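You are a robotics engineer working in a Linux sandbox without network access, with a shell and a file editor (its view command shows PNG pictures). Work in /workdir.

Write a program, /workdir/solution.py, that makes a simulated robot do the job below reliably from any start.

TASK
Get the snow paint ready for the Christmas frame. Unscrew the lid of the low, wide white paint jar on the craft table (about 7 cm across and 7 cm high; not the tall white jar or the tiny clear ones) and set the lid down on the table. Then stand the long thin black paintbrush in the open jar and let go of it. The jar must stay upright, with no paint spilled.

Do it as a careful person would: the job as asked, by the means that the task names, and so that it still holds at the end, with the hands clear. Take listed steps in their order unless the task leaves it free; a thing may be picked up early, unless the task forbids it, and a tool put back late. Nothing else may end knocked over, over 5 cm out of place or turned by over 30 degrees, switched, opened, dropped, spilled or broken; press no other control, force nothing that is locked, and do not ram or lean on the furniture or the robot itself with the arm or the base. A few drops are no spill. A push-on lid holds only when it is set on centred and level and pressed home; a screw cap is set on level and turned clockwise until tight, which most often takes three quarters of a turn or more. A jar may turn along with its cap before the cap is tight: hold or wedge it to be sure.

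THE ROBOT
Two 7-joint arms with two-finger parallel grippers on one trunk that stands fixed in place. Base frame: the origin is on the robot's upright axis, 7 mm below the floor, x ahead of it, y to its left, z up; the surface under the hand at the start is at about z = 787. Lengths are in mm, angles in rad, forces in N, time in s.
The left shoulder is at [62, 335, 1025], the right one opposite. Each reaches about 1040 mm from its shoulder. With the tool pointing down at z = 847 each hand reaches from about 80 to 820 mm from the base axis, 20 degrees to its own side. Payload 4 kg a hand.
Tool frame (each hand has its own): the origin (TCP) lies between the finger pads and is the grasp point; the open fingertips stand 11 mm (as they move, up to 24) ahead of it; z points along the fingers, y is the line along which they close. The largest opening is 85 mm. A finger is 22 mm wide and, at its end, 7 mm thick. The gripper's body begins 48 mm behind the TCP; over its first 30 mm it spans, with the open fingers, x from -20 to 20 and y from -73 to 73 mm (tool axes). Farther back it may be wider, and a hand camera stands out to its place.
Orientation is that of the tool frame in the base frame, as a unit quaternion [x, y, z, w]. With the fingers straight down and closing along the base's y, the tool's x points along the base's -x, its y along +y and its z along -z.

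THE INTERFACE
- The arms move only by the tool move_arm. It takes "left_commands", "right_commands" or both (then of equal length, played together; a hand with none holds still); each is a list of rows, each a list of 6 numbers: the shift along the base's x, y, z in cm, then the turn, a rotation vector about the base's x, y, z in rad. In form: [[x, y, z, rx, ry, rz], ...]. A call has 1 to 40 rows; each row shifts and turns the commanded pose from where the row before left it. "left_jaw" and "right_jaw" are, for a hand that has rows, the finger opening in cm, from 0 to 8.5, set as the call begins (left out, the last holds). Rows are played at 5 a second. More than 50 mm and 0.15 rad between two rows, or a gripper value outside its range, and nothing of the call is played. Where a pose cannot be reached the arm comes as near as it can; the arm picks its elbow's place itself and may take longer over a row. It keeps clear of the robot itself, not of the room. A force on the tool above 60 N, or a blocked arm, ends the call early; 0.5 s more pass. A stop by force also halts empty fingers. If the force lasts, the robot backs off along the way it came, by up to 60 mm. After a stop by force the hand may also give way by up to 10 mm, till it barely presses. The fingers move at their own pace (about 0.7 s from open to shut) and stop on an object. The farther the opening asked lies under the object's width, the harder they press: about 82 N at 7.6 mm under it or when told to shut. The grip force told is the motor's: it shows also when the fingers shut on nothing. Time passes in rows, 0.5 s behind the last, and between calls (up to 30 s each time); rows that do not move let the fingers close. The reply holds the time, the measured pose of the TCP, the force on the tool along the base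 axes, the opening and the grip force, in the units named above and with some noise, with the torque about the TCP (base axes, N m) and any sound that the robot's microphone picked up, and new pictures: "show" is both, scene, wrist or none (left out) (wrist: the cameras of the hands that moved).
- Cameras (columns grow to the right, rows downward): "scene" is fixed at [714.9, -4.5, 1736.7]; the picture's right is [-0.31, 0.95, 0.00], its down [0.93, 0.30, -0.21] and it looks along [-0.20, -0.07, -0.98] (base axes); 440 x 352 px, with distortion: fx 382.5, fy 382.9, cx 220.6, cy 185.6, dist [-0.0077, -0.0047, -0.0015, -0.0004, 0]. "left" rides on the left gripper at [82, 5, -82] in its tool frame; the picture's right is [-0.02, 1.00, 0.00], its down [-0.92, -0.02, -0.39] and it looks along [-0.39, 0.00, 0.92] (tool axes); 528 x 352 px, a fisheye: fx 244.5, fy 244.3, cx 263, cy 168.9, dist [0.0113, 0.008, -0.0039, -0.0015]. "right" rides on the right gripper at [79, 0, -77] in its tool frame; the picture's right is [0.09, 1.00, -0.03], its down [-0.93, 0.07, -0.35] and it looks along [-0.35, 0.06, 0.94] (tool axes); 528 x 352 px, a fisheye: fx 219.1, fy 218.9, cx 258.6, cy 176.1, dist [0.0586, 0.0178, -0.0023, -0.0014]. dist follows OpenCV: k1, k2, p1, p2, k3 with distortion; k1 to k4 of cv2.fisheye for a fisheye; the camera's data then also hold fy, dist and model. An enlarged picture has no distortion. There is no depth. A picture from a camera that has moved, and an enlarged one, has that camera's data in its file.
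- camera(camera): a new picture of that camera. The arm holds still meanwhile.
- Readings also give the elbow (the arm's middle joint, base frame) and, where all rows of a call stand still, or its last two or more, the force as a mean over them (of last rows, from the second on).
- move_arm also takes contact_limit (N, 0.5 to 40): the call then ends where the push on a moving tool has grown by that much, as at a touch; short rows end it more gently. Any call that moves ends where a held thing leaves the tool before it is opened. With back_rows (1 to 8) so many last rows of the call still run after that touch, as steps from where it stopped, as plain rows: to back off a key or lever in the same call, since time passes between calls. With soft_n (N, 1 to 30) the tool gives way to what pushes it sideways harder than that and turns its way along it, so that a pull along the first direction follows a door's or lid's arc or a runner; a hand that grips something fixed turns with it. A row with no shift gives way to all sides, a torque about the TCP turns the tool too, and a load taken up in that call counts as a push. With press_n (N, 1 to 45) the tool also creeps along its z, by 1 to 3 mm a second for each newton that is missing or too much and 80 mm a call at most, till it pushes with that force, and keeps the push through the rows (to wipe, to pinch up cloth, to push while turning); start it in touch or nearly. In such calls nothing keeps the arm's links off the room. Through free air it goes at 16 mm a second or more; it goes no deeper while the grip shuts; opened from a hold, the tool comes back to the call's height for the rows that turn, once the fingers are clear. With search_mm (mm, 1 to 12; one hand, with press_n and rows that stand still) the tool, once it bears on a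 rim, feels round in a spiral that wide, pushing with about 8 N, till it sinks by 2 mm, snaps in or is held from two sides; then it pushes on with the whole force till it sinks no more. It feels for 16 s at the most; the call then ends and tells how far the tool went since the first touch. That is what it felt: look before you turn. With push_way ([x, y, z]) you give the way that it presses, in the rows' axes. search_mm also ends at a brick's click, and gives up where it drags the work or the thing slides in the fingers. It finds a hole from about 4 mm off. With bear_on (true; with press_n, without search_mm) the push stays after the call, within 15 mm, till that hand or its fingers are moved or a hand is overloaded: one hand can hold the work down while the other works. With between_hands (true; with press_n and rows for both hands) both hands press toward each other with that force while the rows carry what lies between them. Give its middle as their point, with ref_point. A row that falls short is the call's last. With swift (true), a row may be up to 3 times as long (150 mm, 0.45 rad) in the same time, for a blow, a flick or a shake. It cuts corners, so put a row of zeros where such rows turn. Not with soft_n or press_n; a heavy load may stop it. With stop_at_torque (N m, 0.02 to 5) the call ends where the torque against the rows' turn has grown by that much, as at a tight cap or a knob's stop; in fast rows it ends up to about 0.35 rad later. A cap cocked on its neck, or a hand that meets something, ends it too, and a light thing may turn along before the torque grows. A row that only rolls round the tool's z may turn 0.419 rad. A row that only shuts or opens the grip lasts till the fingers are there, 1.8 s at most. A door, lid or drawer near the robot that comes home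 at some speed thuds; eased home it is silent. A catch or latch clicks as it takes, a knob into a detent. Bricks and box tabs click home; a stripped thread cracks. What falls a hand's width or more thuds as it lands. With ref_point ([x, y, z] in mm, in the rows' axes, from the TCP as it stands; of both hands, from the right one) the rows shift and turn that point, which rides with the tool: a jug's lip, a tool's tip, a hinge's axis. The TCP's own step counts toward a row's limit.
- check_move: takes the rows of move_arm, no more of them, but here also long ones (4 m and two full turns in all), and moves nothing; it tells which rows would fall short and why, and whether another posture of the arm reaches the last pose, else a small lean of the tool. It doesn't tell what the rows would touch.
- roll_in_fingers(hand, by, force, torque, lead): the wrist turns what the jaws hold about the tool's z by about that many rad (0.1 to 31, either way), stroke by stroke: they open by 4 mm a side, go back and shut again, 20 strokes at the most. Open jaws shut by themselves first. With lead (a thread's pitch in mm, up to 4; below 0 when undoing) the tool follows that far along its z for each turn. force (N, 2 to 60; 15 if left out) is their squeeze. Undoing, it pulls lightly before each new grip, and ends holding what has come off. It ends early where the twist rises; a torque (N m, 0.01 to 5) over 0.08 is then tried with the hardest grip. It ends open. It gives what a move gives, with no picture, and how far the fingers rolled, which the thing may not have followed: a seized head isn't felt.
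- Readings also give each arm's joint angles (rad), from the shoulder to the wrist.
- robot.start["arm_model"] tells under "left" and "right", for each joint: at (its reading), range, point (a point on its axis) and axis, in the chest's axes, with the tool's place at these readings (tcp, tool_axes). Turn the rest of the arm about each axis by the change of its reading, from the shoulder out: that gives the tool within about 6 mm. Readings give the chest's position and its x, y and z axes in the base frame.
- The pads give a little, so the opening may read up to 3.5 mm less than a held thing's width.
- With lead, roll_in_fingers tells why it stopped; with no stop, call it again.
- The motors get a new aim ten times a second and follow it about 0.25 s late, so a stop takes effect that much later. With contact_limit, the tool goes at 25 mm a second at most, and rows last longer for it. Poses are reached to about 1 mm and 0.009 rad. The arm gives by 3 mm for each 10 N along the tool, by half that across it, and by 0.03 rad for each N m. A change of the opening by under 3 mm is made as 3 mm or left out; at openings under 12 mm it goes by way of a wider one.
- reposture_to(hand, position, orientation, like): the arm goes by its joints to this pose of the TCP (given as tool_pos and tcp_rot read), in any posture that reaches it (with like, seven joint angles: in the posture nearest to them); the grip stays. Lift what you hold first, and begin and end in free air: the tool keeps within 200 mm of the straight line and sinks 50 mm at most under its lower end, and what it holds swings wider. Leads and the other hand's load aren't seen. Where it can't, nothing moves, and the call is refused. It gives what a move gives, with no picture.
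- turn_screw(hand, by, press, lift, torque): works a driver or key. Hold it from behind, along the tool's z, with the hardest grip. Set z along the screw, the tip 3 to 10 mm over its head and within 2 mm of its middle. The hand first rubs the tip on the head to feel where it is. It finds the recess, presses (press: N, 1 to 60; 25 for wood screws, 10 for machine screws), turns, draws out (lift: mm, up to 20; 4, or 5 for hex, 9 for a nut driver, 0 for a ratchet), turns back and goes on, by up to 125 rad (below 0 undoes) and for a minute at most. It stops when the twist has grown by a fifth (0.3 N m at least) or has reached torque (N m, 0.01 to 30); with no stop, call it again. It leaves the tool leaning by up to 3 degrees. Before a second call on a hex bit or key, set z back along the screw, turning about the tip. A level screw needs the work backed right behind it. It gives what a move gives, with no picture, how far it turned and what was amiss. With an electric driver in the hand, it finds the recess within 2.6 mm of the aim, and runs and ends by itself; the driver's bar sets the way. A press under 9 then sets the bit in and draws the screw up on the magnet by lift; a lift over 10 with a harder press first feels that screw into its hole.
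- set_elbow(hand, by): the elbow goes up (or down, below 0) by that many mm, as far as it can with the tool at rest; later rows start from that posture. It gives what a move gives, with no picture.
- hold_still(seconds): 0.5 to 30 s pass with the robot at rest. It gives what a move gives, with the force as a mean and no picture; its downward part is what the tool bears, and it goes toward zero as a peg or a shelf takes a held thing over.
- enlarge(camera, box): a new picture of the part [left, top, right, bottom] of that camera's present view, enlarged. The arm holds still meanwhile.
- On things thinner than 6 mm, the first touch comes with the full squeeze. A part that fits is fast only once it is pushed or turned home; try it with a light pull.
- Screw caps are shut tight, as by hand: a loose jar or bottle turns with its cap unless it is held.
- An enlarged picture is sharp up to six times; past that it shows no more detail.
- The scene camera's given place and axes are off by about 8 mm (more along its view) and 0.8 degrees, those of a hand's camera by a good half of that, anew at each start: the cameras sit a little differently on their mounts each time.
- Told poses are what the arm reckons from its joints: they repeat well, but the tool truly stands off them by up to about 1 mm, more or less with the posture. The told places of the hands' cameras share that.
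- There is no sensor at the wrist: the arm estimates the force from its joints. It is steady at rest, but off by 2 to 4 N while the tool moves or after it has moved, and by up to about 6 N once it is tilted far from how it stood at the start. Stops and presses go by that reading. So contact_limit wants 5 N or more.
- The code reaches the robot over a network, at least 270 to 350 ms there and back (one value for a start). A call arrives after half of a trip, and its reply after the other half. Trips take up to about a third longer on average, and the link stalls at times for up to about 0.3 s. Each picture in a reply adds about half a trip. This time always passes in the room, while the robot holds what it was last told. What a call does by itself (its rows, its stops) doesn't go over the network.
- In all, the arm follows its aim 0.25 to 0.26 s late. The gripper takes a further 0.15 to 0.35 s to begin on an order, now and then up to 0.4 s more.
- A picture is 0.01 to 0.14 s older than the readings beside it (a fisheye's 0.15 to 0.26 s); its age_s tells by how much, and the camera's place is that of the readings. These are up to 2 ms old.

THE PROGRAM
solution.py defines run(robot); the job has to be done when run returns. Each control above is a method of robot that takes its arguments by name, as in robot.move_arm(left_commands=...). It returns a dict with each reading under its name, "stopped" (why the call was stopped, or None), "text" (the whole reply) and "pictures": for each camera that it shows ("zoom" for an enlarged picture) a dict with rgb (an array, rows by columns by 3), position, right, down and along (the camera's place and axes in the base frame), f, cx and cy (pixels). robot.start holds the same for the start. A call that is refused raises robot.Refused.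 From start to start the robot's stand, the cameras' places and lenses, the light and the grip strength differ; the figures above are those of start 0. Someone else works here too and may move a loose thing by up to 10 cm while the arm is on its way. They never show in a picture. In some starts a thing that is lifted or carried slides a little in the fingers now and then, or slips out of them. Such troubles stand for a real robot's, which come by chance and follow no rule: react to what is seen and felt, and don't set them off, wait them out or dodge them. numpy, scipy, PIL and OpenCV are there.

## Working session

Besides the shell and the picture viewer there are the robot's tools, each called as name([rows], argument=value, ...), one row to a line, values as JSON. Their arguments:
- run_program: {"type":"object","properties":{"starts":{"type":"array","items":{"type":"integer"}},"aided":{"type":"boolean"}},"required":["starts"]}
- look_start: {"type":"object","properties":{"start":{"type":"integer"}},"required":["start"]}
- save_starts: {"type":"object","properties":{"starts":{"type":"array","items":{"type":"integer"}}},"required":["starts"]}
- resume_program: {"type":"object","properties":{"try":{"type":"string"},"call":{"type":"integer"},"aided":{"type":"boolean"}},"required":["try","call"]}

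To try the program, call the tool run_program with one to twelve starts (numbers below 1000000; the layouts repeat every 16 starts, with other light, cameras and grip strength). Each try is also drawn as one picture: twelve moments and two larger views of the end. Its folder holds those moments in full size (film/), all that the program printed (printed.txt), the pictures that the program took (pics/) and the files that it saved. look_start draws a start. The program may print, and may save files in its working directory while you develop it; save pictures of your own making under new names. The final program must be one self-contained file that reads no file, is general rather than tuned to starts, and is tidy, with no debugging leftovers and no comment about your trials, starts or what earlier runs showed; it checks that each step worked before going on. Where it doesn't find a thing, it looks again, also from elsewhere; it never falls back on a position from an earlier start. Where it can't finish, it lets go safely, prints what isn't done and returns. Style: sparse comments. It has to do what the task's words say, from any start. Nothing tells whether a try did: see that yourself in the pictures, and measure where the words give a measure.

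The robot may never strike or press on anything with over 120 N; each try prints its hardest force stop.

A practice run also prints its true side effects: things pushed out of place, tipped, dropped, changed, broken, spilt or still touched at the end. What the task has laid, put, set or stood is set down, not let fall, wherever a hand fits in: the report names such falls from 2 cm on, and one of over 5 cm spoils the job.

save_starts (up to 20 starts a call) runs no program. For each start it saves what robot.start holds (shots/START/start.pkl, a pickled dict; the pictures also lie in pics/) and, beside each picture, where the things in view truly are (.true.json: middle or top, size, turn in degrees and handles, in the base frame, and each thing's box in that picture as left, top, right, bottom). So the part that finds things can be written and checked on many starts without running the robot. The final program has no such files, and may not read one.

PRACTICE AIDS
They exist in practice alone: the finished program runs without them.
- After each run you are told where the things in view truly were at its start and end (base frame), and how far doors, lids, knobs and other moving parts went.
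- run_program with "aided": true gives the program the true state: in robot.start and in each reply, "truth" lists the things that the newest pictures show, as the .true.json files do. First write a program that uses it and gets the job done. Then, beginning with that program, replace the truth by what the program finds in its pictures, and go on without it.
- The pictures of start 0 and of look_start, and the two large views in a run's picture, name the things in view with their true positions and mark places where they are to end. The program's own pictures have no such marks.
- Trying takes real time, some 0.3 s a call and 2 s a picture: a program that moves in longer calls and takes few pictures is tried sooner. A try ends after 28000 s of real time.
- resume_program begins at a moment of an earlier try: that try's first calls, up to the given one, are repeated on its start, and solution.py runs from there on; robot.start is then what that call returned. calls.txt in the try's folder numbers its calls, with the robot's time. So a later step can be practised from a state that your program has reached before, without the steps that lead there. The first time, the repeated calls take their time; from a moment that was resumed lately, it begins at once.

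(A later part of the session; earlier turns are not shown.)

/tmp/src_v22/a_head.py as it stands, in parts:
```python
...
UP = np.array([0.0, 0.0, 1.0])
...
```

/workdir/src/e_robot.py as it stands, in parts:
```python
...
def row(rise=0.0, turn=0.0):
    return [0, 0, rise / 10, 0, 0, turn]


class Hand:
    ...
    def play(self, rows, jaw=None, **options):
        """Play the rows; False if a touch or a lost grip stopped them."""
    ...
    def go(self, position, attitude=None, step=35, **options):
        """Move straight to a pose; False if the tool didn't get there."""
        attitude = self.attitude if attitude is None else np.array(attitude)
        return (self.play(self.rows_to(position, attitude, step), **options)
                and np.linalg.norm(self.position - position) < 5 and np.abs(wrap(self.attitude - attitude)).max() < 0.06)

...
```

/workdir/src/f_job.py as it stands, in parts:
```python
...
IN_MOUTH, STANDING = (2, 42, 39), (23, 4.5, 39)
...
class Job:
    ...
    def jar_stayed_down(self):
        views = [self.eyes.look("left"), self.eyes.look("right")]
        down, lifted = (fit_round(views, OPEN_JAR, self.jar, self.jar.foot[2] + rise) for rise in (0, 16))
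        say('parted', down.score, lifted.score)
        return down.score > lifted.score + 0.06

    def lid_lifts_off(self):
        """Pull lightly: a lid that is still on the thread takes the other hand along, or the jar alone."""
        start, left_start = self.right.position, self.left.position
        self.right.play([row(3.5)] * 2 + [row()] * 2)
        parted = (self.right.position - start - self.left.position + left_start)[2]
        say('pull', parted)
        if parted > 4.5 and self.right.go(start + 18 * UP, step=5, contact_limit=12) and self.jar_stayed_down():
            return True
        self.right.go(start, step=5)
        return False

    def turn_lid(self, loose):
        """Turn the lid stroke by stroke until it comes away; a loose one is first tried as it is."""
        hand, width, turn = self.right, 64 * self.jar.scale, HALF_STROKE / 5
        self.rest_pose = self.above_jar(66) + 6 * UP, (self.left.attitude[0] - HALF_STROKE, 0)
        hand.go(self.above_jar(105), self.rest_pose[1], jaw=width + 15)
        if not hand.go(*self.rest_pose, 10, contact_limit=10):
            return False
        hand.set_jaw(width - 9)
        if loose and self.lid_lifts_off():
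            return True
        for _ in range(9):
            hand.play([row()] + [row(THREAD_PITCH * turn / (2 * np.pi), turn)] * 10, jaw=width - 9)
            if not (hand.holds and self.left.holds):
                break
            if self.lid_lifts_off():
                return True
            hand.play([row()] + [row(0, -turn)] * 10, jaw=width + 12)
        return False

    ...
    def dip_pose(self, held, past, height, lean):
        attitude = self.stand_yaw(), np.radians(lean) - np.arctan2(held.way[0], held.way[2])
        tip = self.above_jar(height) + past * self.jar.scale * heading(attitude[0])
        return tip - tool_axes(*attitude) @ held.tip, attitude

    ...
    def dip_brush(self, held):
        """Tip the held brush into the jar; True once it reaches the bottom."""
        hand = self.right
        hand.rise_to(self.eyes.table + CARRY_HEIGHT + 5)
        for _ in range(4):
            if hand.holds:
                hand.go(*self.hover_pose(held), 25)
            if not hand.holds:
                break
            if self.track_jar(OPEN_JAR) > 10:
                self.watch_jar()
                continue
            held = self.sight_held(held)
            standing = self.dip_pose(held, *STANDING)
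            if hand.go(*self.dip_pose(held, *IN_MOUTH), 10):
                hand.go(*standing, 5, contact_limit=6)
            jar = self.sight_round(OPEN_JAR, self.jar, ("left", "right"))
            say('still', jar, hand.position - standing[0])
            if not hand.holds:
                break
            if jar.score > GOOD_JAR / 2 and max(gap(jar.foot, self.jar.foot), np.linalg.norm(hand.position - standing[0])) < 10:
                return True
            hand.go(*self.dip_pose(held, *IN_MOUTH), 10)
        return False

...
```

```bash
cd /workdir && cat src/b_calib.py src/c_round.py src/d_brush.py
```

```text
MOUNT_DOUBT = np.array([5, 5, 12, 0.008, 0.008, 0.008])


def grain_matches(views, centre, reach):
    """Match patches of the table's grain between the views' top-down projections."""
    cell, half = 2.0, 14
    span = int(reach / cell)
    points = grid(centre, 330, 450, cell)
    spots = list(itertools.product(*(range(half + span, n - half - span, 20) for n in points.shape[:2])))
    maps = []
    for view in views:
        grey = np.log(view.sample(points, 0.8).mean(-1) + 20)
        steep = unit(view.eye - points)[..., 2] > 0.4
        usable = ndimage.minimum_filter(view.sees(points) & steep, 2 * half + 1)
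        maps.append((blur(grey, 0.8) - blur(grey, 3.0), usable))
    matches = []
    for a, b in itertools.combinations(range(len(views)), 2):
        found = []
        for i, j in spots:
            if not (maps[a][1][i, j] and maps[b][1][i, j]):
                continue
            patch = maps[a][0][i - half:i + half + 1, j - half:j + half + 1]
            wide = half + span
            fit = cv2.matchTemplate(maps[b][0][i - wide:i + wide + 1, j - wide:j + wide + 1],
                                    patch, cv2.TM_CCOEFF_NORMED)
            r, c = np.unravel_index(fit.argmax(), fit.shape)
            if fit[r, c] > 0.65 and 0 < r < 2 * span and 0 < c < 2 * span:
                shift = [r - span + peak_offset(*fit[r - 1:r + 2, c]),
                         c - span + peak_offset(*fit[r, c - 1:c + 2]), 0]
                found.append((points[i, j], points[i, j] + cell * np.array(shift)))
        if len(found) >= 4:
            here, there = np.array(found).transpose(1, 0, 2)
            noise = (0.5 + 0.2 * np.maximum(views[a].pixel(here), views[b].pixel(here)))[:, None]
            matches.append((a, views[a].local(here), b, views[b].local(there), noise))
    return matches


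def calibrate(views, mounts, centre, reach):
    """Correct the camera mounts in place; give the points of the table top on which the views agree."""
    matches = grain_matches(views, centre, reach)
    if not matches:
        return np.empty((0, 3))
    names = list(mounts)
    doubt = np.concatenate([MOUNT_DOUBT * (1 if name == "scene" else 0.6) for name in names])

    def landings(x):
        frames = [view.frame(x[:-1].reshape(-1, 6)[names.index(view.camera)]) for view in views]

        def land(k, rays):
            eye, axes = frames[k]
            rays = rays @ axes
            return eye + rays * (x[-1] - eye[2]) / rays[:, 2:]
        return np.concatenate([[land(a, p), land(b, q)] for a, p, b, q, _ in matches], 1)

    def misses(x):
        return np.subtract(*landings(x))[:, :2] / noise

    noise = np.concatenate([match[-1] for match in matches])
    x = np.r_[np.concatenate([mounts[name] for name in names]), centre[2]]
    for scale in np.geomspace(reach / 2, 0.7, 6):
        weight = 1 / (1 + (misses(x) ** 2).sum(1, keepdims=True) / scale ** 2)
        x = least_squares(lambda y: np.r_[(misses(y) * weight).ravel(), y[:-1] / doubt],
                          x, x_scale=np.r_[doubt, 5], max_nfev=4).x
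    for name, fix in zip(names, x[:-1].reshape(-1, 6)):
        mounts[name][:] = fix
    return landings(x)[0, np.linalg.norm(misses(x), axis=1) < 1.5]


def rough_table_height(views):
    """The height at which the views' top-down projections agree best."""
    def agreement(z):
        points = grid(np.array([600.0, 0.0, z]), 250, 400, 5.0)
        maps = []
        for view in views:
            grey = np.log(view.sample(points, 3.0).mean(-1) + 20)
            maps.append(np.clip(blur(grey, 1.5) - blur(grey, 7), -0.3, 0.3) * view.sees(points))
        return sum((a * b).sum() for a, b in itertools.combinations(maps, 2))
    return float(max(np.arange(700, 870, 10), key=agreement))



def free_room(views, table_points):
    """Points on the table top, and how far each is from any thing or edge."""
    cell = 3.0
    points = grid(table_points.mean(0), 400, 550, cell)
    top = np.zeros(points.shape[:2], np.uint8)
    cv2.fillConvexPoly(top, cv2.convexHull(np.int32((table_points - points[0, 0])[:, 1::-1] / cell)), 1)
    bare = top > 0
    for view in views:
        seen = view.sees(points) & (top > 0)
        red, green, blue = cv2.split(np.log(view.sample(points, 2.0) + 15))
        light, tint = (red + green + blue) / 3, np.dstack([red - blue, green - blue])
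        coloured = np.linalg.norm(tint - np.median(tint[seen], 0), axis=-1) > 0.25
        pale = light > np.percentile(light[seen], [50, 99.8]) @ [0.3, 0.7]
        bare &= ~(seen & ndimage.binary_opening(coloured | pale, np.ones((2, 2))))
    return points[bare], cell * ndimage.distance_transform_edt(bare)[bare]


def turned(*corners):
    """Radius and height samples of a solid of revolution, from its (height, radius) corners."""
    heights, radii = np.array(corners, float).T
    levels = np.union1d(heights, np.arange(heights[0], heights[-1], 2.0))
    return np.interp(levels, heights, radii), levels


BODY = (0, 27.5), (10, 34.2), (41, 34.2), (50, 27.2)
SHUT_JAR = turned(*BODY, (51, 32), (65.3, 32), (66.3, 31))
OPEN_JAR = turned(*BODY, (56.2, 27.2))
LID_TOP = turned((14, 32), (15.5, 31.5))


@dataclass
class Round:
    foot: np.ndarray
    scale: float = 1.0
    score: float = 0.0


def clearance(eye, points, shape, foot, scale):
    """How far the sight lines through the points pass outside the shape."""
    radii, levels = shape
    rays = (points - eye)[..., None, :]
    crossings = eye + rays * ((foot[2] + scale * levels - eye[2]) / rays[..., 2])[..., None]
    return (gap(crossings, foot) - scale * radii).min(-1)


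def outline(view, shape, foot, scale, window):
    """Along spokes round the expected shape: the sharpest fall in brightness and its contrast."""
    middle = foot + UP * shape[1][-1] * scale / 2
    sight = unit(middle - view.eye)
    across = unit(np.cross(sight, view.told_axes[1]))
    spokes = heading(np.linspace(0, 2 * np.pi, 72, endpoint=False)) @ [across, np.cross(sight, across), sight]
    points = middle + spokes[:, None] * np.arange(10, 70, 0.4)[:, None]
    soft = max(0.5, 0.4 * view.pixel(middle))
    grey = view.sample(points, soft).min(-1)
    near = np.abs(clearance(view.eye, points, shape, foot, scale)) < window + view.pixel(middle)
    spoke, edge = np.arange(len(spokes)), (-np.gradient(grey, axis=1) * near).argmax(1)
    inner, outer = (grey[spoke, np.clip(edge + side * int(6 * soft), 0, grey.shape[1] - 1)] for side in (-1, 1))
    found = points[spoke, edge]
    return found, np.clip(2.5 * np.log((inner + 10) / (outer + 10)), 0, 1) * view.sees(found)


def fit_round(views, shape, guess, table, spread=(1.5, 0.03)):
    """Fit a white shape to its outlines; `spread` is the doubt in its foot's height and in its scale."""
    x = np.r_[guess.foot[:2], table, guess.scale]
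    noise = [0.4 + 0.4 * view.pixel(guess.foot) for view in views]

    def misses(y, edges):
        return np.array([clearance(view.eye, points, shape, y[:3], y[3]) / n
                         for view, (points, _), n in zip(views, edges, noise)])

    for window in (14, 10, 6, 4, 2.5):
        edges = [outline(view, shape, x[:3], x[3], window) for view in views]
        weight = np.array([contrast for _, contrast in edges]) / (1 + (misses(x, edges) / window) ** 2) / 4
        x = least_squares(lambda y: np.r_[(misses(y, edges) * weight).ravel(), (y[2:] - [table, guess.scale]) / spread],
                          x, x_scale=[1, 1, 1, 0.02], max_nfev=5).x
    edges = [outline(view, shape, x[:3], x[3], 6) for view in views]
    agreed = np.array([contrast for _, contrast in edges]) * (np.abs(misses(x, edges)) < 2.5)
    seen = np.array([view.sees(points).mean() for view, (points, _) in zip(views, edges)])
    best_views = sorted(agreed[seen > 0.6].mean(1) / seen[seen > 0.6])[-2:] or [0]
    return Round(x[:3], x[3], np.mean(best_views) - 4 * max(0, abs(x[3] - 1) - 0.06))


def find_round(views, shape, centre, reach):
    """Fits of the shape to the white blobs near the centre."""
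    points = grid(centre + UP * shape[1][-1], reach, reach, 3.0)
    fits = []
    for view in views:
        white = ndimage.minimum_filter(view.sample(points, 1.5).min(-1), 5)
        blob = (blur(white, 4) - blur(white, 12)) * view.sees(points)
        peaks = (blob == ndimage.maximum_filter(blob, 15)) & (blob > 0)
        for spot in points[peaks][np.argsort(-blob[peaks])[:7]]:
            if not any(gap(spot, fit.foot) < 8 for fit in fits):
                fits.append(fit_round(views, shape, Round(spot), centre[2], (4, 0.03)))
    return fits


BRISTLES, FERRULE, BRUSH_LENGTH, BRUSH_RADIUS = 16, 39, 180, 3.0


@dataclass
class Brush:
    tip: np.ndarray
    way: np.ndarray  # from the handle toward the tip
    score: float = 0.0

    def at(self, from_tip):
        return self.tip - from_tip * self.way

    def seen_from(self, position, axes):
        return Brush((self.tip - position) @ axes, self.way @ axes, self.score)


def brush_likeness(light, warmth, seen, cell):
    """For each cell, how well it fits the tip of a brush that points down the rows."""
    def mean(image, begin, end, aside=0):
        shift = np.float32([[1, 0, aside / cell], [0, 1, (begin + end) / 2 / cell]])
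        return warp(cv2.blur(image, (1, int((end - begin) / cell) | 1)), shift)

    def deviation(begin, end):
        return np.sqrt(np.abs(mean(light ** 2, begin, end) - mean(light, begin, end) ** 2))

    def beside(image, pick, aside):
        return pick(mean(image, -2, 2, -aside), mean(image, -2, 2, aside))

    light, warmth = (cv2.blur(image, (int(3 / cell) | 1, 1)) for image in (light, warmth))
    shaft = FERRULE + 4, BRUSH_LENGTH - 30
    uneven = deviation(*shaft)
    dark = mean(np.clip(beside(light, np.minimum, 5.5) - light, -0.3, 0.5), FERRULE, BRUSH_LENGTH)
    handle = 3 * dark + np.log((beside(uneven, np.minimum, 6) + 0.05) / (uneven + 0.05))
    metal, brown = mean(warmth, BRISTLES, FERRULE), mean(warmth, 3, BRISTLES)
    ferrule = (mean(light, BRISTLES, FERRULE) - mean(light, FERRULE, FERRULE + 23)
               - 2 * np.abs(metal - mean(warmth, *shaft)))
    bristles = 2.5 * (brown - np.max([beside(brown, np.maximum, 7), metal, mean(warmth, -12, -3)], 0))
    plain = np.exp(-(uneven / 0.35) ** 2 - (deviation(BRISTLES + 4, FERRULE - 4) / 0.2) ** 2)
    parts = [np.tanh(np.maximum(part, 0.02)) for part in (handle, ferrule, bristles)]
    return np.prod(parts, 0) * plain * mean(seen, 0, shaft[1]) ** 4


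def match_brush(view, centre, half_u, half_v, cell, angles, u=EAST, v=NORTH):
    """The best brush for each angle on the plane through the centre, the best first."""
    points = grid(centre, half_u, half_v, cell, u, v)
    red, green, blue = cv2.split(np.log(view.sample(points, cell / 2) + 10))
    layers = np.dstack([(red + green + blue) / 3, red - blue, view.sees(points)])
    middle = np.array(points.shape[:2]) // 2
    found = []
    for angle in angles:
        spin = cv2.getRotationMatrix2D(middle[::-1].tolist(), -np.degrees(angle), 1)
        likeness = brush_likeness(*cv2.split(warp(layers, spin)), cell)
        along, aside = (np.unravel_index(likeness.argmax(), likeness.shape) - middle) * cell
        way, side = np.cos(angle) * u + np.sin(angle) * v, np.cos(angle) * v - np.sin(angle) * u
        found.append(Brush(centre + along * way + aside * side, way, likeness.max()))
    return sorted(found, key=lambda brush: -brush.score)


def fit_brush(view, guess, normal=UP):
    """The brush near a guess, on the plane with that normal."""
    for half_u, half_v, cell, swing in ((130, 80, 1.0, 0.6), (105, 18, 0.5, 0.03)):
        guess = match_brush(view, guess.at(BRUSH_LENGTH / 2), half_u, half_v, cell, np.linspace(-swing, swing, 61),
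                            guess.way, np.cross(normal, guess.way))[0]
    return guess


def brush_candidates(view, centre, reach):
    apart = []
    for brush in match_brush(view, centre + BRUSH_RADIUS * UP, reach, reach, 1.6, np.radians(np.arange(0, 360, 1.5))):
        if all(gap(brush.tip, other.tip) > 30 for other in apart):
            apart.append(brush)
    return apart[:3]


def handle_contrast(view, jar):
    """How clearly a thin dark handle leans out of the open jar."""
    yaws, leans = (a.reshape(-1, 1) for a in np.meshgrid(np.arange(0, 2 * np.pi, 0.03), np.arange(0.5, 1.0, 0.015)))
    outward = np.sin(leans)[..., None] * heading(yaws) + np.cos(leans)[..., None] * UP
    points = jar.foot + jar.scale * (22.5 * heading(yaws) + 58 * UP) + outward * np.arange(20, 95, 3)[:, None]
    aside = 6 * unit(np.cross(outward, points - view.eye))
    left, core, right = (np.log(view.sample(points + k * aside, 0.8).mean(-1) + 10) for k in (-1, 0, 1))
    return np.median((np.minimum(left, right) - core) * view.sees(points), 1).max()
```

```bash
cd /workdir && cat dev/build.py dev/spy.py dev/inject.py dev/cfg.py dev/q.sh dev/tr.sh; ls runs | tail -8
```

```text
import sys,glob,re
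mode=sys.argv[1]
s='\n\n\n'.join(open(f).read().strip('\n') for f in sorted(glob.glob('/workdir/src/*.py')))+'\n'
if mode=='final':
    s=''.join(l for l in s.splitlines(True) if not l.strip().startswith('say('))
else:
    s+=open('/workdir/dev/spy.py').read()+'''
_run = run
def run(robot):
    global say
    np.set_printoptions(precision=2, suppress=True, linewidth=200, legacy='1.25')
    robot = Spy(robot); say = robot.say
    _run(robot)
'''
    for f in sys.argv[2:]: s+=open(f).read()
open('/workdir/solution.py','w').write(s); compile(s,'s','exec'); print(len(s.splitlines()),'lines')

class Spy:
    """Development wrapper: logs calls, pictures and truth."""
    def __init__(s, robot):
        import pickle
        s._r = robot; s.start = robot.start; s.Refused = robot.Refused
        s._f = open('pics.pkl', 'wb'); s._t = open('trace.txt', 'w'); s._truth = {}; s._n = 0; s._last = robot.start; s._pk = pickle
        s._note('start', {}, robot.start)
    def _note(s, name, kw, r):
        if 'left_tool_pos' in r: s._last = r
        line = f"{s._n} {name} t={s._last['time']}"
        for h in ('left', 'right'):
            if name != 'check_move' and (h + '_commands' in kw or kw.get('hand') == h):
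                line += f" {h[0].upper()} {r[h+'_tool_pos']} F{r[h+'_contact_force']} Mz{r[h+'_moment'][2]} o{r[h+'_opening']} g{r[h+'_grasp_force']} q{[round(v,1) for v in r[h+'_joint angles']]}"
        if name in ('camera', 'enlarge'): line += f" {kw}"
        if name == 'check_move': line += ' ' + r['text'][:150].replace('\n', '|')
        if r['stopped']: line += ' STOP ' + r['stopped'][:110]
        for k in r:
            if 'sound' in k or 'heard' in k: line += f' {k}:{r[k]}'
        print(line.replace(', ', ','), file=s._t)
        for o in r.get('truth') or []:
            old = s._truth.get(o['name'])
            if old is None or max(abs(a - b) for a, b in zip(old['ref'], o['centre'])) > 1.5 or abs(old.get('yaw', 0) - o.get('yaw', 0)) > 3:
                if (old is not None and 'leaf' not in o['name']) or 'snow paint' in o['name'] or 'fine' in o['name']:
                    print('      TRUTH', o['name'], o['centre'], o.get('yaw'), o.get('tilt'), o.get('foot_top_z'), file=s._t)
                ref = o['centre']
            else: ref = old['ref']
            s._truth[o['name']] = dict(o, ref=ref, n=s._n)
        for c, p in r['pictures'].items():
            s._pk.dump(dict(n=s._n, cam=kw.get('camera', c), pic=p, truth=dict(s._truth), state={k: v for k, v in s._last.items() if k.startswith(('left', 'right', 'time'))}), s._f)
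        s._f.flush(); s._t.flush()
    def say(s, *a):
        print('   #', *a, file=s._t); s._t.flush()
    def __getattr__(s, name):
        def call(**kw):
            s._n += 1
            try: r = getattr(s._r, name)(**kw)
            except s.Refused as e:
                print(s._n, name, 'REFUSED', e, file=s._t); raise
            s._note(name, kw, r)
            return r
        return call

# development only: forced drops at random moments of a carry
class Dropper:
    def __init__(s, robot):
        s._r = robot; s.start = robot.start; s.Refused = robot.Refused; s.jaw = 8.5; s.last = robot.start
        s.rng = np.random.default_rng(int(robot.start['pictures']['scene']['f'] * 1000) + SEED)
        s.left = {'lid': list(s.rng.uniform(*LID_AT, 2)), 'brush': list(s.rng.uniform(*BRUSH_AT, 1)) + list(s.rng.uniform(60, 260, 1))}; s.gone = 0
    def __getattr__(s, name): return getattr(s._r, name)
    def move_arm(s, **kw):
        rows = kw.get('right_commands'); o = s.last['right_opening']
        if 'right_jaw' in kw: s.jaw = kw['right_jaw']; s.gone = 0
        elif rows and o > s.jaw * 10 + 2 and s.last['left_opening'] > 80:
            what = s.left['lid' if o > 40 else 'brush']
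            for k, r in enumerate(rows):
                n = np.linalg.norm(r[:3]) * 10
                if what and s.gone + n > what[0]:
                    f = (what.pop(0) - s.gone) / n
                    s._r.move_arm(**dict(kw, right_commands=rows[:k] + [[v * f for v in r]]))
                    s._r.move_arm(right_commands=[[0] * 6] * 2, right_jaw=o / 10 + 1)
                    s.last = dict(s._r.move_arm(right_commands=[[0] * 6], right_jaw=s.jaw), stopped='FORCED DROP')
                    return s.last
                s.gone += n
        s.last = s._r.move_arm(**kw); return s.last
_run2 = run
def run(robot): _run2(Dropper(robot))
SEED=1; LID_AT=(0,70); BRUSH_AT=(150,600)
#!/bin/bash
# compact trace: q.sh RUN FROM_REGEX [GREP]
/workdir/dev/tr.sh $1 "${3:-#|STOP|TRUTH|REFUSED|move_arm}" | sed -n "/$2/,\$p" | sed -E 's/move_arm //; s/TRUTH (snow paint|fine paint)//; s/ F\[.*Mz[^ ]*//; s/STOP stopped in//; s/, scale=[0-9.]*//g; s/right hand: the held.*/LOST/; s/ g[0-9.]+ / /' | cut -c1-120
#!/bin/bash
grep -E "${2:-#|STOP|REFUSED}" /workdir/runs/$1/trace.txt | sed -E 's/array//g; s/np.float(64|32)//g; s/([0-9]\.[0-9]{2})[0-9]+/\1/g; s/ +/ /g; s/Round\(foot=|Brush\(tip=|[()]//g; s/the force on the tool changed by as much as was asked.*/touch/' | cut -c1-250
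027_start1
028_start1
028_start30
028_start4
028_start9
029_start1
029_start10
029_start30
```

```bash
cd /workdir && dev/q.sh 029_start1 'pull' '#|STOP' | cut -c1-220 | head -70
```

```text
 # pull 0.5
 # pull -0.19
 # pull 0.09
 # table 770.70 1057
 # jar [563.01, -51.2 , 772.55], score=0.95
 # jar [563.05, -51.28, 772.5 ], score=0.93
 # jar [563.35, -51.74, 773.72], score=0.96
 # pull 0.39
 # pull 7.29
 # parted 0.51 0.28
83 t=151.7 R [461.8,-110.5,792.7] o63.6 q[0.3,0.7,-0.3,1.8,0.3,0.7,-1.2]  row 10 right hand: touch
 # put down [ 462.02 -111.27 791.71] [ 461.8 -110.5 792.7] True
 # brush scene [828.48, 171.86, 773.71], way=[0.9 , 0.43, 0. ], score=0.23 [829.43, 172.17, 773.71], way=[0.91, 0.42, 0.
 # grasp 94, 0, 42 None
 # over brush [829. , 173.08, 773.71], way=[0.91, 0.42, 0. ], score=0.35
 # over brush [829.63, 172.92, 773.71], way=[0.91, 0.43, 0. ], score=0.28
99 t=177.1 R [737.9,130.2,795.6] o24.0 q[0.6,1.1,-0.1,1.2,0.9,0.3,-1.0]  row 8 right hand: touch
 # jar [563.36, -52.9 , 770.58], score=0.75
 # held [563.71, -52.71, 841.29], way=[ 0.97, -0.23, 0.01], score=0.31 [56.03, -0. , 87.14], way=[0.74, 0. , 0.67], scor
110 t=189.6 R [502.7,-37.2,892.6] o0.0 q[0.5,0.6,-0.2,1.6,0.4,0.9,-1.2]  row 6 LOST
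 # still [563.09, -52.78, 770.62], score=0.77 [-42.3 11.26 22.73]
 # jar [563.16, -53.09, 770.61], score=0.80
 # stands 0.08
 # brush scene [536.17, -49.16, 773.71], way=[ 0.95, -0.31, 0. ], score=0.16 [536.17, -47.5 , 773.71], way=[ 0.95, -0.3 
 # slope [552.26, -52.52, 831.47], way=[ 0.9 , -0.28, 0.33], score=0.49
 # grasp 94, 0, 42 None
 # over brush [554.91, -48.41, 831.93], way=[ 0.91, -0.25, 0.33], score=0.51
 # over brush [555.95, -48.18, 832.26], way=[ 0.91, -0.25, 0.33], score=0.45
 # jar [563.21, -52.89, 770.63], score=0.78
 # held [560.87, -51.82, 844.24], way=[ 0.97, -0.24, 0.04], score=0.31 [70.66, -0. , 75.42], way=[0.77, 0. , 0.64], scor
 # still [564.4 , -53.29, 770.59], score=0.79 [ 0.74 -0.24 0.28]
 # jar [564.29, -53.15, 770.76], score=0.83
 # stands 1.34
```

```bash
cd /workdir && dev/tr.sh 029_start1 'move_arm|#|TRUTH' | sed -n '/pull/,/# table/p' | cut -c1-200 | head -40; cat runs/029_start1/printed.txt | tail -5; ls runs/029_start1
```

```text
 # pull 0.5
32 move_arm t=66.7 R [564.0,-49.6,846.6] F[-1.9,-2.8,-3.3] Mz0.09 o64.0 g36.1 q[0.3,0.8,-0.3,1.3,0.3,1.1,-1.1]
 TRUTH snow paint jar [565.0, -51.0, 801.0] -100.0 0 [772.0, 830.0]
 TRUTH snow paint jar lid [565.0, -50.0, 832.0] -20.0 0 [824.0, 840.0]
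33 move_arm t=70.5 R [564.2,-49.2,847.1] F[-0.8,0.9,0.8] Mz0.17 o76.0 g0.0 q[0.5,0.8,0.0,1.3,-0.0,1.0,-2.3]
 TRUTH snow paint jar [564.0, -51.0, 799.0] -100.0 0 [770.0, 827.0]
 TRUTH snow paint jar lid [564.0, -51.0, 830.0] -20.0 0 [822.0, 838.0]
34 move_arm t=73.8 R [563.6,-49.9,848.4] F[-4.9,1.3,2.3] Mz0.02 o64.4 g31.5 q[0.3,0.8,-0.3,1.3,0.3,1.1,-1.1]
 TRUTH snow paint jar lid [566.0, -51.0, 831.0] 60.0 0 [822.0, 839.0]
35 move_arm t=75.4 R [563.9,-50.6,851.4] F[-2.7,0.0,-6.4] Mz-0.09 o64.4 g30.9 q[0.3,0.8,-0.3,1.3,0.3,1.1,-1.1]
 TRUTH snow paint jar [566.0, -52.0, 802.0] -100.0 0 [773.0, 831.0]
 TRUTH snow paint jar lid [566.0, -51.0, 834.0] 60.0 0 [825.0, 842.0]
 # pull -0.19
36 move_arm t=76.4 R [563.6,-50.0,850.4] F[-3.4,-0.7,-4.7] Mz-0.09 o64.4 g31.3 q[0.3,0.8,-0.3,1.3,0.3,1.1,-1.1]
37 move_arm t=80.2 R [564.2,-48.0,852.1] F[-0.4,0.6,0.4] Mz0.14 o75.6 g0.0 q[0.5,0.8,0.0,1.3,-0.0,1.0,-2.3]
 TRUTH snow paint jar [564.0, -52.0, 799.0] -100.0 0 [770.0, 828.0]
 TRUTH snow paint jar lid [564.0, -52.0, 831.0] 60.0 0 [823.0, 839.0]
38 move_arm t=83.6 R [562.8,-49.2,854.1] F[-4.7,0.3,4.9] Mz-0.16 o63.6 g35.9 q[0.3,0.8,-0.3,1.3,0.3,1.1,-1.1]
 TRUTH snow paint jar [566.0, -51.0, 799.0] -100.0 0 [770.0, 828.0]
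 TRUTH snow paint jar lid [566.0, -51.0, 832.0] 140.0 0 [823.0, 840.0]
39 move_arm t=85.1 R [562.4,-50.1,856.1] F[-3.5,1.0,-3.3] Mz-0.14 o63.6 g36.0 q[0.3,0.8,-0.3,1.3,0.3,1.1,-1.1]
 TRUTH snow paint jar [565.0, -51.0, 801.0] -100.0 0 [772.0, 829.0]
 # pull 0.09
40 move_arm t=86.1 R [562.5,-49.6,855.6] F[-3.5,0.2,-1.4] Mz0.03 o63.6 g35.8 q[0.3,0.8,-0.3,1.3,0.3,1.1,-1.1]
41 move_arm t=89.5 R [564.5,-47.2,858.1] F[0.9,1.1,0.2] Mz0.02 o76.0 g0.1 q[0.5,0.8,0.0,1.3,-0.0,1.1,-2.3]
 TRUTH snow paint jar [564.0, -52.0, 799.0] -100.0 0 [770.0, 828.0]
 TRUTH snow paint jar lid [564.0, -52.0, 832.0] 140.0 0 [823.0, 840.0]
42 move_arm t=93.1 R [564.0,-48.1,859.9] F[-3.5,0.2,2.7] Mz0.05 o55.2 g1.5 q[0.3,0.8,-0.3,1.3,0.3,1.1,-1.1]
 TRUTH snow paint jar lid [565.0, -52.0, 832.0] -144.0 0 [824.0, 840.0]
43 move_arm t=94.6 R [564.3,-47.9,859.0] F[-1.7,0.0,0.9] Mz0.12 o85.2 g0.0 q[0.3,0.8,-0.3,1.3,0.3,1.1,-1.1]
44 move_arm t=96.6 R [564.7,-47.4,941.2] F[-2.1,2.2,-0.6] Mz-0.05 o85.2 g0.0 q[0.4,0.7,-0.3,1.1,0.2,1.3,-1.0]
45 move_arm t=98.0 L [560.6,-44.7,800.7] F[2.2,0.6,-1.0] Mz-0.31 o85.2 g0.1 q[0.5,1.1,0.2,2.0,0.8,-1.4,-0.2]
46 move_arm t=99.8 L [522.9,27.8,827.6] F[0.4,-0.6,-0.9] Mz-0.08 o85.2 g0.0 q[0.3,1.1,0.3,2.2,0.9,-1.5,-0.1]
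47 move_arm t=101.7 R [562.8,-50.0,941.0] F[-0.3,0.7,1.3] Mz0.17 o85.2 g0.1 q[0.4,0.7,-0.2,1.2,0.1,1.3,-1.7]
48 move_arm t=103.1 L [495.4,82.8,880.8] F[0.2,-0.4,-2.4] Mz-0.1 o85.2 g0.1 q[0.2,0.9,0.4,2.3,1.1,-1.6,-0.1]
 # table 770.70 1057
 # pull 0.39
72 move_arm t=129.5 R [564.3,-51.4,848.1] F[2.6,-0.3,-4.4] Mz0.13 o65.2 g31.3 q[0.5,0.8,0.0,1.3,-0.0,1.0,-2.3]
 TRUTH snow paint jar lid [564.0, -52.0, 834.0] -144.0 0 [826.0, 842.0]
73 move_arm t=132.5 R [563.6,-50.9,850.7] F[-0.4,1.3,0.0] Mz0.07 o64.4 g30.0 q[0.3,0.8,-0.3,1.3,0.3,1.1,-1.1]
Done: the lid lies on the table and the brush stands in the jar.
calls.txt
film
film.png
pics
pics.pkl
printed.txt
solution.py
trace.txt
```

```bash
cd /workdir && grep -n -A32 "def lid_lifts_off\|def lid_is_free" /tmp/src_v22/f_job.py | head -70; dev/tr.sh 029_start10 'move_arm|#' | sed -n '/^2[6-9] /,/parted/p' | cut -c1-100 | head -30
```

```text
117:    def lid_lifts_off(self):
118-        """Pull lightly: a lid that is still on the thread takes the other hand along."""
119-        def apart():
120-            return self.right.position[2] - self.left.position[2]
121-        before = apart()
122-        self.right.play([row(3.5)] * 2 + [row()] * 2)
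123-        say('pull', apart() - before)
124-        if apart() - before > 4.5:
125-            return True
126-        self.right.play([row(-3.5)] * 2)
127-        return False
128-
129-    def unscrew_lid(self):
130-        self.hold_jar()
131-        self.bring_jar_in_reach()
132-        start, width = (self.left.attitude[0] - HALF_STROKE, 0), 64 * self.jar.scale
133-        self.right.go(self.above_jar(105), start, jaw=width + 15)
134-        if not self.right.go(self.above_jar(66) + 5 * UP, start, 10, contact_limit=10):
135-            raise Trouble("the fingers don't get round the lid")
136-        turn = HALF_STROKE / 5
137-        for stroke in range(16):
138-            if stroke == 8:
139-                self.left.set_jaw(0)
140-                self.right.go(self.above_jar(66) + 7 * UP, start, 5, contact_limit=10)
141-            self.right.play([row()] + [row(THREAD_PITCH * turn / (2 * np.pi), turn)] * 10,
142-                            jaw=width - 9 if stroke < 8 else 0)
143-            if not (self.right.holds and self.left.holds):
144-                raise Trouble("a hand has lost its grip on the jar or the lid")
145-            if stroke >= 3 and self.lid_lifts_off():
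146-                self.right.go(self.above_jar(92), step=5, contact_limit=12)
147-                return
148-            self.right.play([row()] + [row(0, -turn)] * 10, jaw=width + 12)
149-        raise Trouble("the lid doesn't come off")
26 move_arm t=54.9 L [655.0,-118.9,800.9] F[1.1,-0.1,-1.8] Mz-0.1 o67.6 g43.2 q[0.8,1.2,0.5,1.7,0.4,
27 move_arm t=57.0 R [658.8,-124.0,874.7] F[-1.1,0.5,0.1] Mz0.2 o79.2 g0.0 q[0.3,0.9,0.0,1.0,-0.0,1.
28 move_arm t=59.1 R [659.4,-125.0,842.9] F[-0.9,0.5,0.6] Mz0.28 o79.2 g0.1 q[0.3,0.9,0.0,1.0,-0.0,1
29 move_arm t=61.3 R [659.4,-124.8,842.9] F[-0.9,0.5,0.7] Mz0.29 o64.0 g50.3 q[0.3,0.9,0.0,1.0,-0.0,
30 move_arm t=64.3 R [659.2,-124.8,843.7] F[-0.8,0.3,1.0] Mz0.09 o64.0 g50.6 q[0.2,1.0,-0.3,1.0,0.2,
31 move_arm t=66.0 R [659.9,-124.9,848.2] F[1.9,-1.1,-8.5] Mz0.15 o64.0 g50.1 q[0.2,1.0,-0.3,1.0,0.2
 # pull 0.29
32 move_arm t=67.0 R [658.9,-124.7,845.5] F[3.0,-0.9,-4.0] Mz0.18 o64.0 g50.1 q[0.2,1.0,-0.3,1.0,0.2
33 move_arm t=71.0 R [658.8,-124.4,846.7] F[-0.4,0.4,0.5] Mz0.1 o76.0 g0.2 q[0.4,0.9,0.1,1.0,-0.1,1.
34 move_arm t=74.7 R [659.0,-124.9,848.2] F[0.2,1.2,3.0] Mz0.25 o63.6 g50.2 q[0.2,1.0,-0.3,1.0,0.2,1
35 move_arm t=76.3 R [658.6,-125.6,851.1] F[3.3,0.3,-5.3] Mz0.19 o63.6 g50.4 q[0.2,1.0,-0.3,1.0,0.2,
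 # pull -0.50
36 move_arm t=77.3 R [659.1,-124.6,850.2] F[1.8,-0.3,-2.9] Mz0.2 o63.6 g49.7 q[0.2,1.0,-0.3,1.0,0.2,
37 move_arm t=81.2 R [658.9,-124.1,851.8] F[-0.8,0.5,-0.8] Mz0.14 o76.4 g0.1 q[0.4,0.9,0.1,1.0,-0.1,
38 move_arm t=84.8 R [658.7,-124.6,853.4] F[-2.3,0.3,3.0] Mz0.05 o63.2 g49.9 q[0.2,1.0,-0.2,1.0,0.2,
39 move_arm t=86.5 R [659.0,-124.5,857.0] F[-0.3,-1.1,-6.4] Mz0.02 o63.2 g49.9 q[0.2,0.9,-0.2,1.0,0.
 # pull -0.10
40 move_arm t=87.5 R [658.6,-124.2,854.6] F[-0.6,-1.2,-3.1] Mz0.04 o63.2 g49.8 q[0.2,1.0,-0.2,1.0,0.
41 move_arm t=91.3 R [659.1,-124.6,856.3] F[-0.4,0.8,0.8] Mz0.09 o76.0 g0.0 q[0.4,0.9,0.1,1.0,-0.1,1
42 move_arm t=95.1 R [658.9,-124.3,860.0] F[-2.1,0.1,5.4] Mz0.09 o55.2 g1.2 q[0.2,0.9,-0.2,1.0,0.2,1
43 move_arm t=96.9 R [658.7,-124.2,860.0] F[-0.5,1.3,0.6] Mz0.12 o85.3 g0.1 q[0.2,0.9,-0.2,1.0,0.2,1
44 move_arm t=99.0 R [658.2,-123.8,937.1] F[-0.9,0.7,-0.2] Mz0.16 o85.3 g0.1 q[0.2,0.9,-0.2,0.8,0.2,
45 move_arm t=100.5 L [654.8,-119.0,800.9] F[2.6,-0.1,-1.7] Mz-0.21 o85.3 g0.1 q[0.8,1.2,0.5,1.7,0.4
46 move_arm t=102.3 L [605.0,-55.6,827.0] F[4.7,-2.9,-2.2] Mz-0.33 o85.3 g0.1 q[0.8,1.1,0.6,2.0,0.5,
47 move_arm t=104.3 R [658.9,-124.5,940.2] F[-0.1,1.3,0.8] Mz0.21 o85.3 g0.1 q[0.3,0.9,-0.1,0.8,0.1,
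48 move_arm t=105.7 L [566.1,-5.6,881.1] F[2.3,-1.6,-1.1] Mz-0.08 o85.3 g0.2 q[0.8,1.0,0.6,2.2,0.6,-
 # table 770.25 976
 # jar [ 658.26, -125.04, 772.07], scale=1.01, score=0.96
55 move_arm t=111.1 R [659.0,-124.7,944.7] F[-0.8,0.5,-1.2] Mz0.18 o85.3 g0.1 q[0.3,0.9,-0.1,0.8,0.1
56 move_arm t=112.2 L [566.1,-7.1,883.6] F[1.7,-0.9,-1.7] Mz-0.07 o85.3 g0.1 q[0.8,1.0,0.6,2.2,0.6,-
```

```bash
cd /workdir && python3 - <<'E'
p='src/f_job.py'; s=open(p).read()
old=s[s.index("        if parted > 4.5 and self.right.go(start + 18"):s.index("    def turn_lid")]
new='''        if parted < 4.5:
            self.right.play([row(-3.5)] * 2)
        elif self.right.go(start + 18 * UP, step=5, contact_limit=12) and self.jar_stayed_down():
            return True
        else:
            self.right.go(start, step=5)
        return False

'''
s=s.replace(old,new); open(p,'w').write(s)
E
python3 dev/build.py dev; dev/tr.sh 029_start1 'move_arm|#|TRUTH' | sed -n '/^99 /,/^111 /p' | cut -c1-220
```

```text
980 lines
99 move_arm t=177.1 R [737.9,130.2,795.6] F[0.0,0.8,1.8] Mz0.28 o24.0 g0.5 q[0.6,1.1,-0.1,1.2,0.9,0.3,-1.0] STOP stopped in row 8 right hand: touch
100 move_arm t=178.0 R [738.1,130.1,795.5] F[-1.1,0.5,5.1] Mz0.27 o24.0 g0.1 q[0.6,1.1,-0.1,1.2,0.9,0.3,-1.0]
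101 move_arm t=179.4 R [738.8,129.5,795.8] F[0.5,-2.2,4.3] Mz0.53 o6.4 g36.2 q[0.6,1.1,-0.1,1.2,1.0,0.2,-1.0]
102 move_arm t=181.2 R [737.6,130.2,867.4] F[0.7,1.2,0.1] Mz-0.03 o6.4 g35.7 q[0.5,1.0,-0.2,1.1,0.9,0.4,-0.9]
 TRUTH fine paintbrush [748.0, 135.0, 844.0] 25.0 9 [840.0, 848.0]
103 move_arm t=184.6 R [466.2,-29.4,867.4] F[1.3,2.3,0.9] Mz-0.34 o6.4 g35.9 q[1.4,0.7,0.6,2.0,0.9,0.5,-2.1]
 TRUTH fine paintbrush [478.0, -33.0, 844.0] -13.0 10 [840.0, 847.0]
 # jar [563.36, -52.9 , 770.58], scale=0.99, score=0.75
 # held [563.71, -52.71, 841.29], way=[ 0.97, -0.23, 0.01], score=0.31 [56.03, -0. , 87.14], way=[0.74, 0. , 0.67], score=0.31
110 move_arm t=189.6 R [502.7,-37.2,892.6] F[-1.4,2.4,1.0] Mz-0.06 o0.0 g29.2 q[0.5,0.6,-0.2,1.6,0.4,0.9,-1.2] STOP stopped in row 6 right hand: the held thing left the tool; the commanded pose is now the measured one
 TRUTH fine paintbrush [473.0, -26.0, 804.0] -15.0 81 [769.0, 839.0]
 # still [563.09, -52.78, 770.62], scale=0.99, score=0.77 [-42.3 11.26 22.73]
115 move_arm t=193.3 R [502.6,-37.4,960.9] F[-0.4,1.3,0.7] Mz-0.08 o0.0 g28.5 q[0.5,0.5,-0.3,1.5,0.3,1.1,-1.1]
 # jar [563.16, -53.09, 770.61], scale=0.99, score=0.80
 # stands 0.08
123 move_arm t=201.6 R [449.8,-300.2,1030.7] F[1.9,0.0,-0.1] Mz0.2 o0.0 g29.0 q[1.6,-0.7,1.1,2.2,0.9,0.8,-0.4]
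 TRUTH paper poinsettia [697.0, 579.0, 771.0] 65.0 0 [770.0, 771.0]
 # brush scene [536.17, -49.16, 773.71], way=[ 0.95, -0.31, 0. ], score=0.16 [536.17, -47.5 , 773.71], way=[ 0.95, -0.3 , 0. ], score=0.54
 # slope [552.26, -52.52, 831.47], way=[ 0.9 , -0.28, 0.33], score=0.49
 # grasp 94, 0, 42 None
132 move_arm t=215.8 R [391.2,-1.8,919.6] F[0.3,1.0,1.0] Mz0.0 o64.8 g0.1 q[1.6,0.7,0.2,2.0,1.1,1.1,-2.5]
 # over brush [554.91, -48.41, 831.93], way=[ 0.91, -0.25, 0.33], score=0.51
135 move_arm t=219.2 R [424.5,-12.8,863.7] F[0.3,0.3,1.4] Mz-0.01 o64.8 g0.1 q[1.5,0.8,0.3,2.0,1.3,0.9,-2.8]
 # over brush [555.95, -48.18, 832.26], way=[ 0.91, -0.25, 0.33], score=0.45
137 move_arm t=222.0 R [455.6,-21.2,848.8] F[-0.6,0.6,0.8] Mz0.13 o23.6 g0.2 q[1.4,0.9,0.3,2.0,1.4,0.9,-2.8]
138 move_arm t=223.6 R [455.6,-20.5,827.6] F[-0.4,-0.2,2.5] Mz0.27 o23.6 g0.0 q[1.4,0.9,0.3,2.0,1.4,0.8,-2.9]
139 move_arm t=226.0 R [455.7,-20.9,811.7] F[1.4,1.3,1.9] Mz0.16 o23.6 g0.1 q[1.4,1.0,0.3,2.0,1.4,0.8,-2.9]
140 move_arm t=227.0 R [455.8,-21.1,807.9] F[0.0,2.0,1.5] Mz0.13 o23.6 g0.1 q[1.4,1.0,0.3,2.0,1.4,0.8,-2.9]
141 move_arm t=228.5 R [455.8,-21.1,807.8] F[0.1,1.9,1.7] Mz0.12 o6.4 g35.8 q[1.4,1.0,0.3,2.0,1.4,0.8,-2.9]
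142 move_arm t=230.3 R [455.3,-21.5,871.1] F[1.9,1.7,1.1] Mz-0.13 o6.4 g36.2 q[1.4,0.8,0.3,2.0,1.4,0.9,-2.7]
 TRUTH fine paintbrush [473.0, -26.0, 867.0] -15.0 80 [832.0, 903.0]
143 move_arm t=231.8 R [460.9,-27.2,853.2] F[0.3,0.6,0.6] Mz0.0 o6.4 g35.9 q[1.2,0.7,0.2,2.0,1.2,0.6,-2.3]
 TRUTH fine paintbrush [476.0, -31.0, 844.0] -14.0 80 [838.0, 850.0]
 # jar [563.21, -52.89, 770.63], scale=0.99, score=0.78
 # held [560.87, -51.82, 844.24], way=[ 0.97, -0.24, 0.04], score=0.31 [70.66, -0. , 75.42], way=[0.77, 0. , 0.64], score=0.31
150 move_arm t=237.5 R [511.1,-40.3,901.6] F[-1.2,-0.3,0.2] Mz-0.16 o6.4 g35.5 q[0.2,0.9,-0.6,1.2,0.3,1.3,-1.0]
 TRUTH fine paintbrush [513.0, -41.0, 883.0] -14.0 84 [810.0, 956.0]
151 move_arm t=240.1 R [533.2,-45.7,863.2] F[-0.2,2.9,4.2] Mz0.21 o6.4 g35.7 q[0.2,0.9,-0.6,1.2,0.3,1.3,-1.0]
 TRUTH fine paintbrush [535.0, -46.0, 845.0] -14.0 84 [772.0, 917.0]
 # still [564.4 , -53.29, 770.59], scale=0.99, score=0.79 [ 0.74 -0.24 0.28]
156 move_arm t=243.3 R [533.4,-46.3,862.2] F[-0.1,1.3,1.1] Mz-0.04 o14.0 g0.1 q[0.2,0.9,-0.6,1.2,0.3,1.3,-1.0]
 TRUTH snow paint jar [566.0, -52.0, 799.0] -101.0 0 [770.0, 827.0]
 TRUTH fine paintbrush [534.0, -46.0, 842.0] -14.0 85 [772.0, 912.0]
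157 move_arm t=244.9 R [533.5,-46.3,862.4] F[0.0,1.1,1.4] Mz-0.06 o44.8 g0.0 q[0.2,0.9,-0.6,1.2,0.3,1.3,-1.0]
158 move_arm t=247.8 R [533.3,-47.1,959.0] F[-1.7,2.5,1.1] Mz-0.06 o44.8 g0.0 q[0.2,0.8,-0.6,1.0,0.3,1.5,-1.0]
 # jar [564.29, -53.15, 770.76], scale=0.99, score=0.83
 # stands 1.34
165 move_arm t=253.0 R [449.5,-299.5,1031.9] F[-0.1,1.7,-0.5] Mz0.02 o44.8 g0.1 q[-0.5,0.3,-0.7,1.6,0.2,1.3,-0.5]
 TRUTH paper poinsettia [797.0, 494.0, 771.0] -153.0 1 [770.0, 771.0]
```

```bash
cd /workdir && python3 - <<'E'
p='src/f_job.py'; s=open(p).read()
s=s.replace("if hand.go(*self.dip_pose(held, *IN_MOUTH), 10):","if hand.go(*self.dip_pose(held, *IN_MOUTH), 5):")
open(p,'w').write(s)
E
python3 dev/build.py dev
```

```text
980 lines
```

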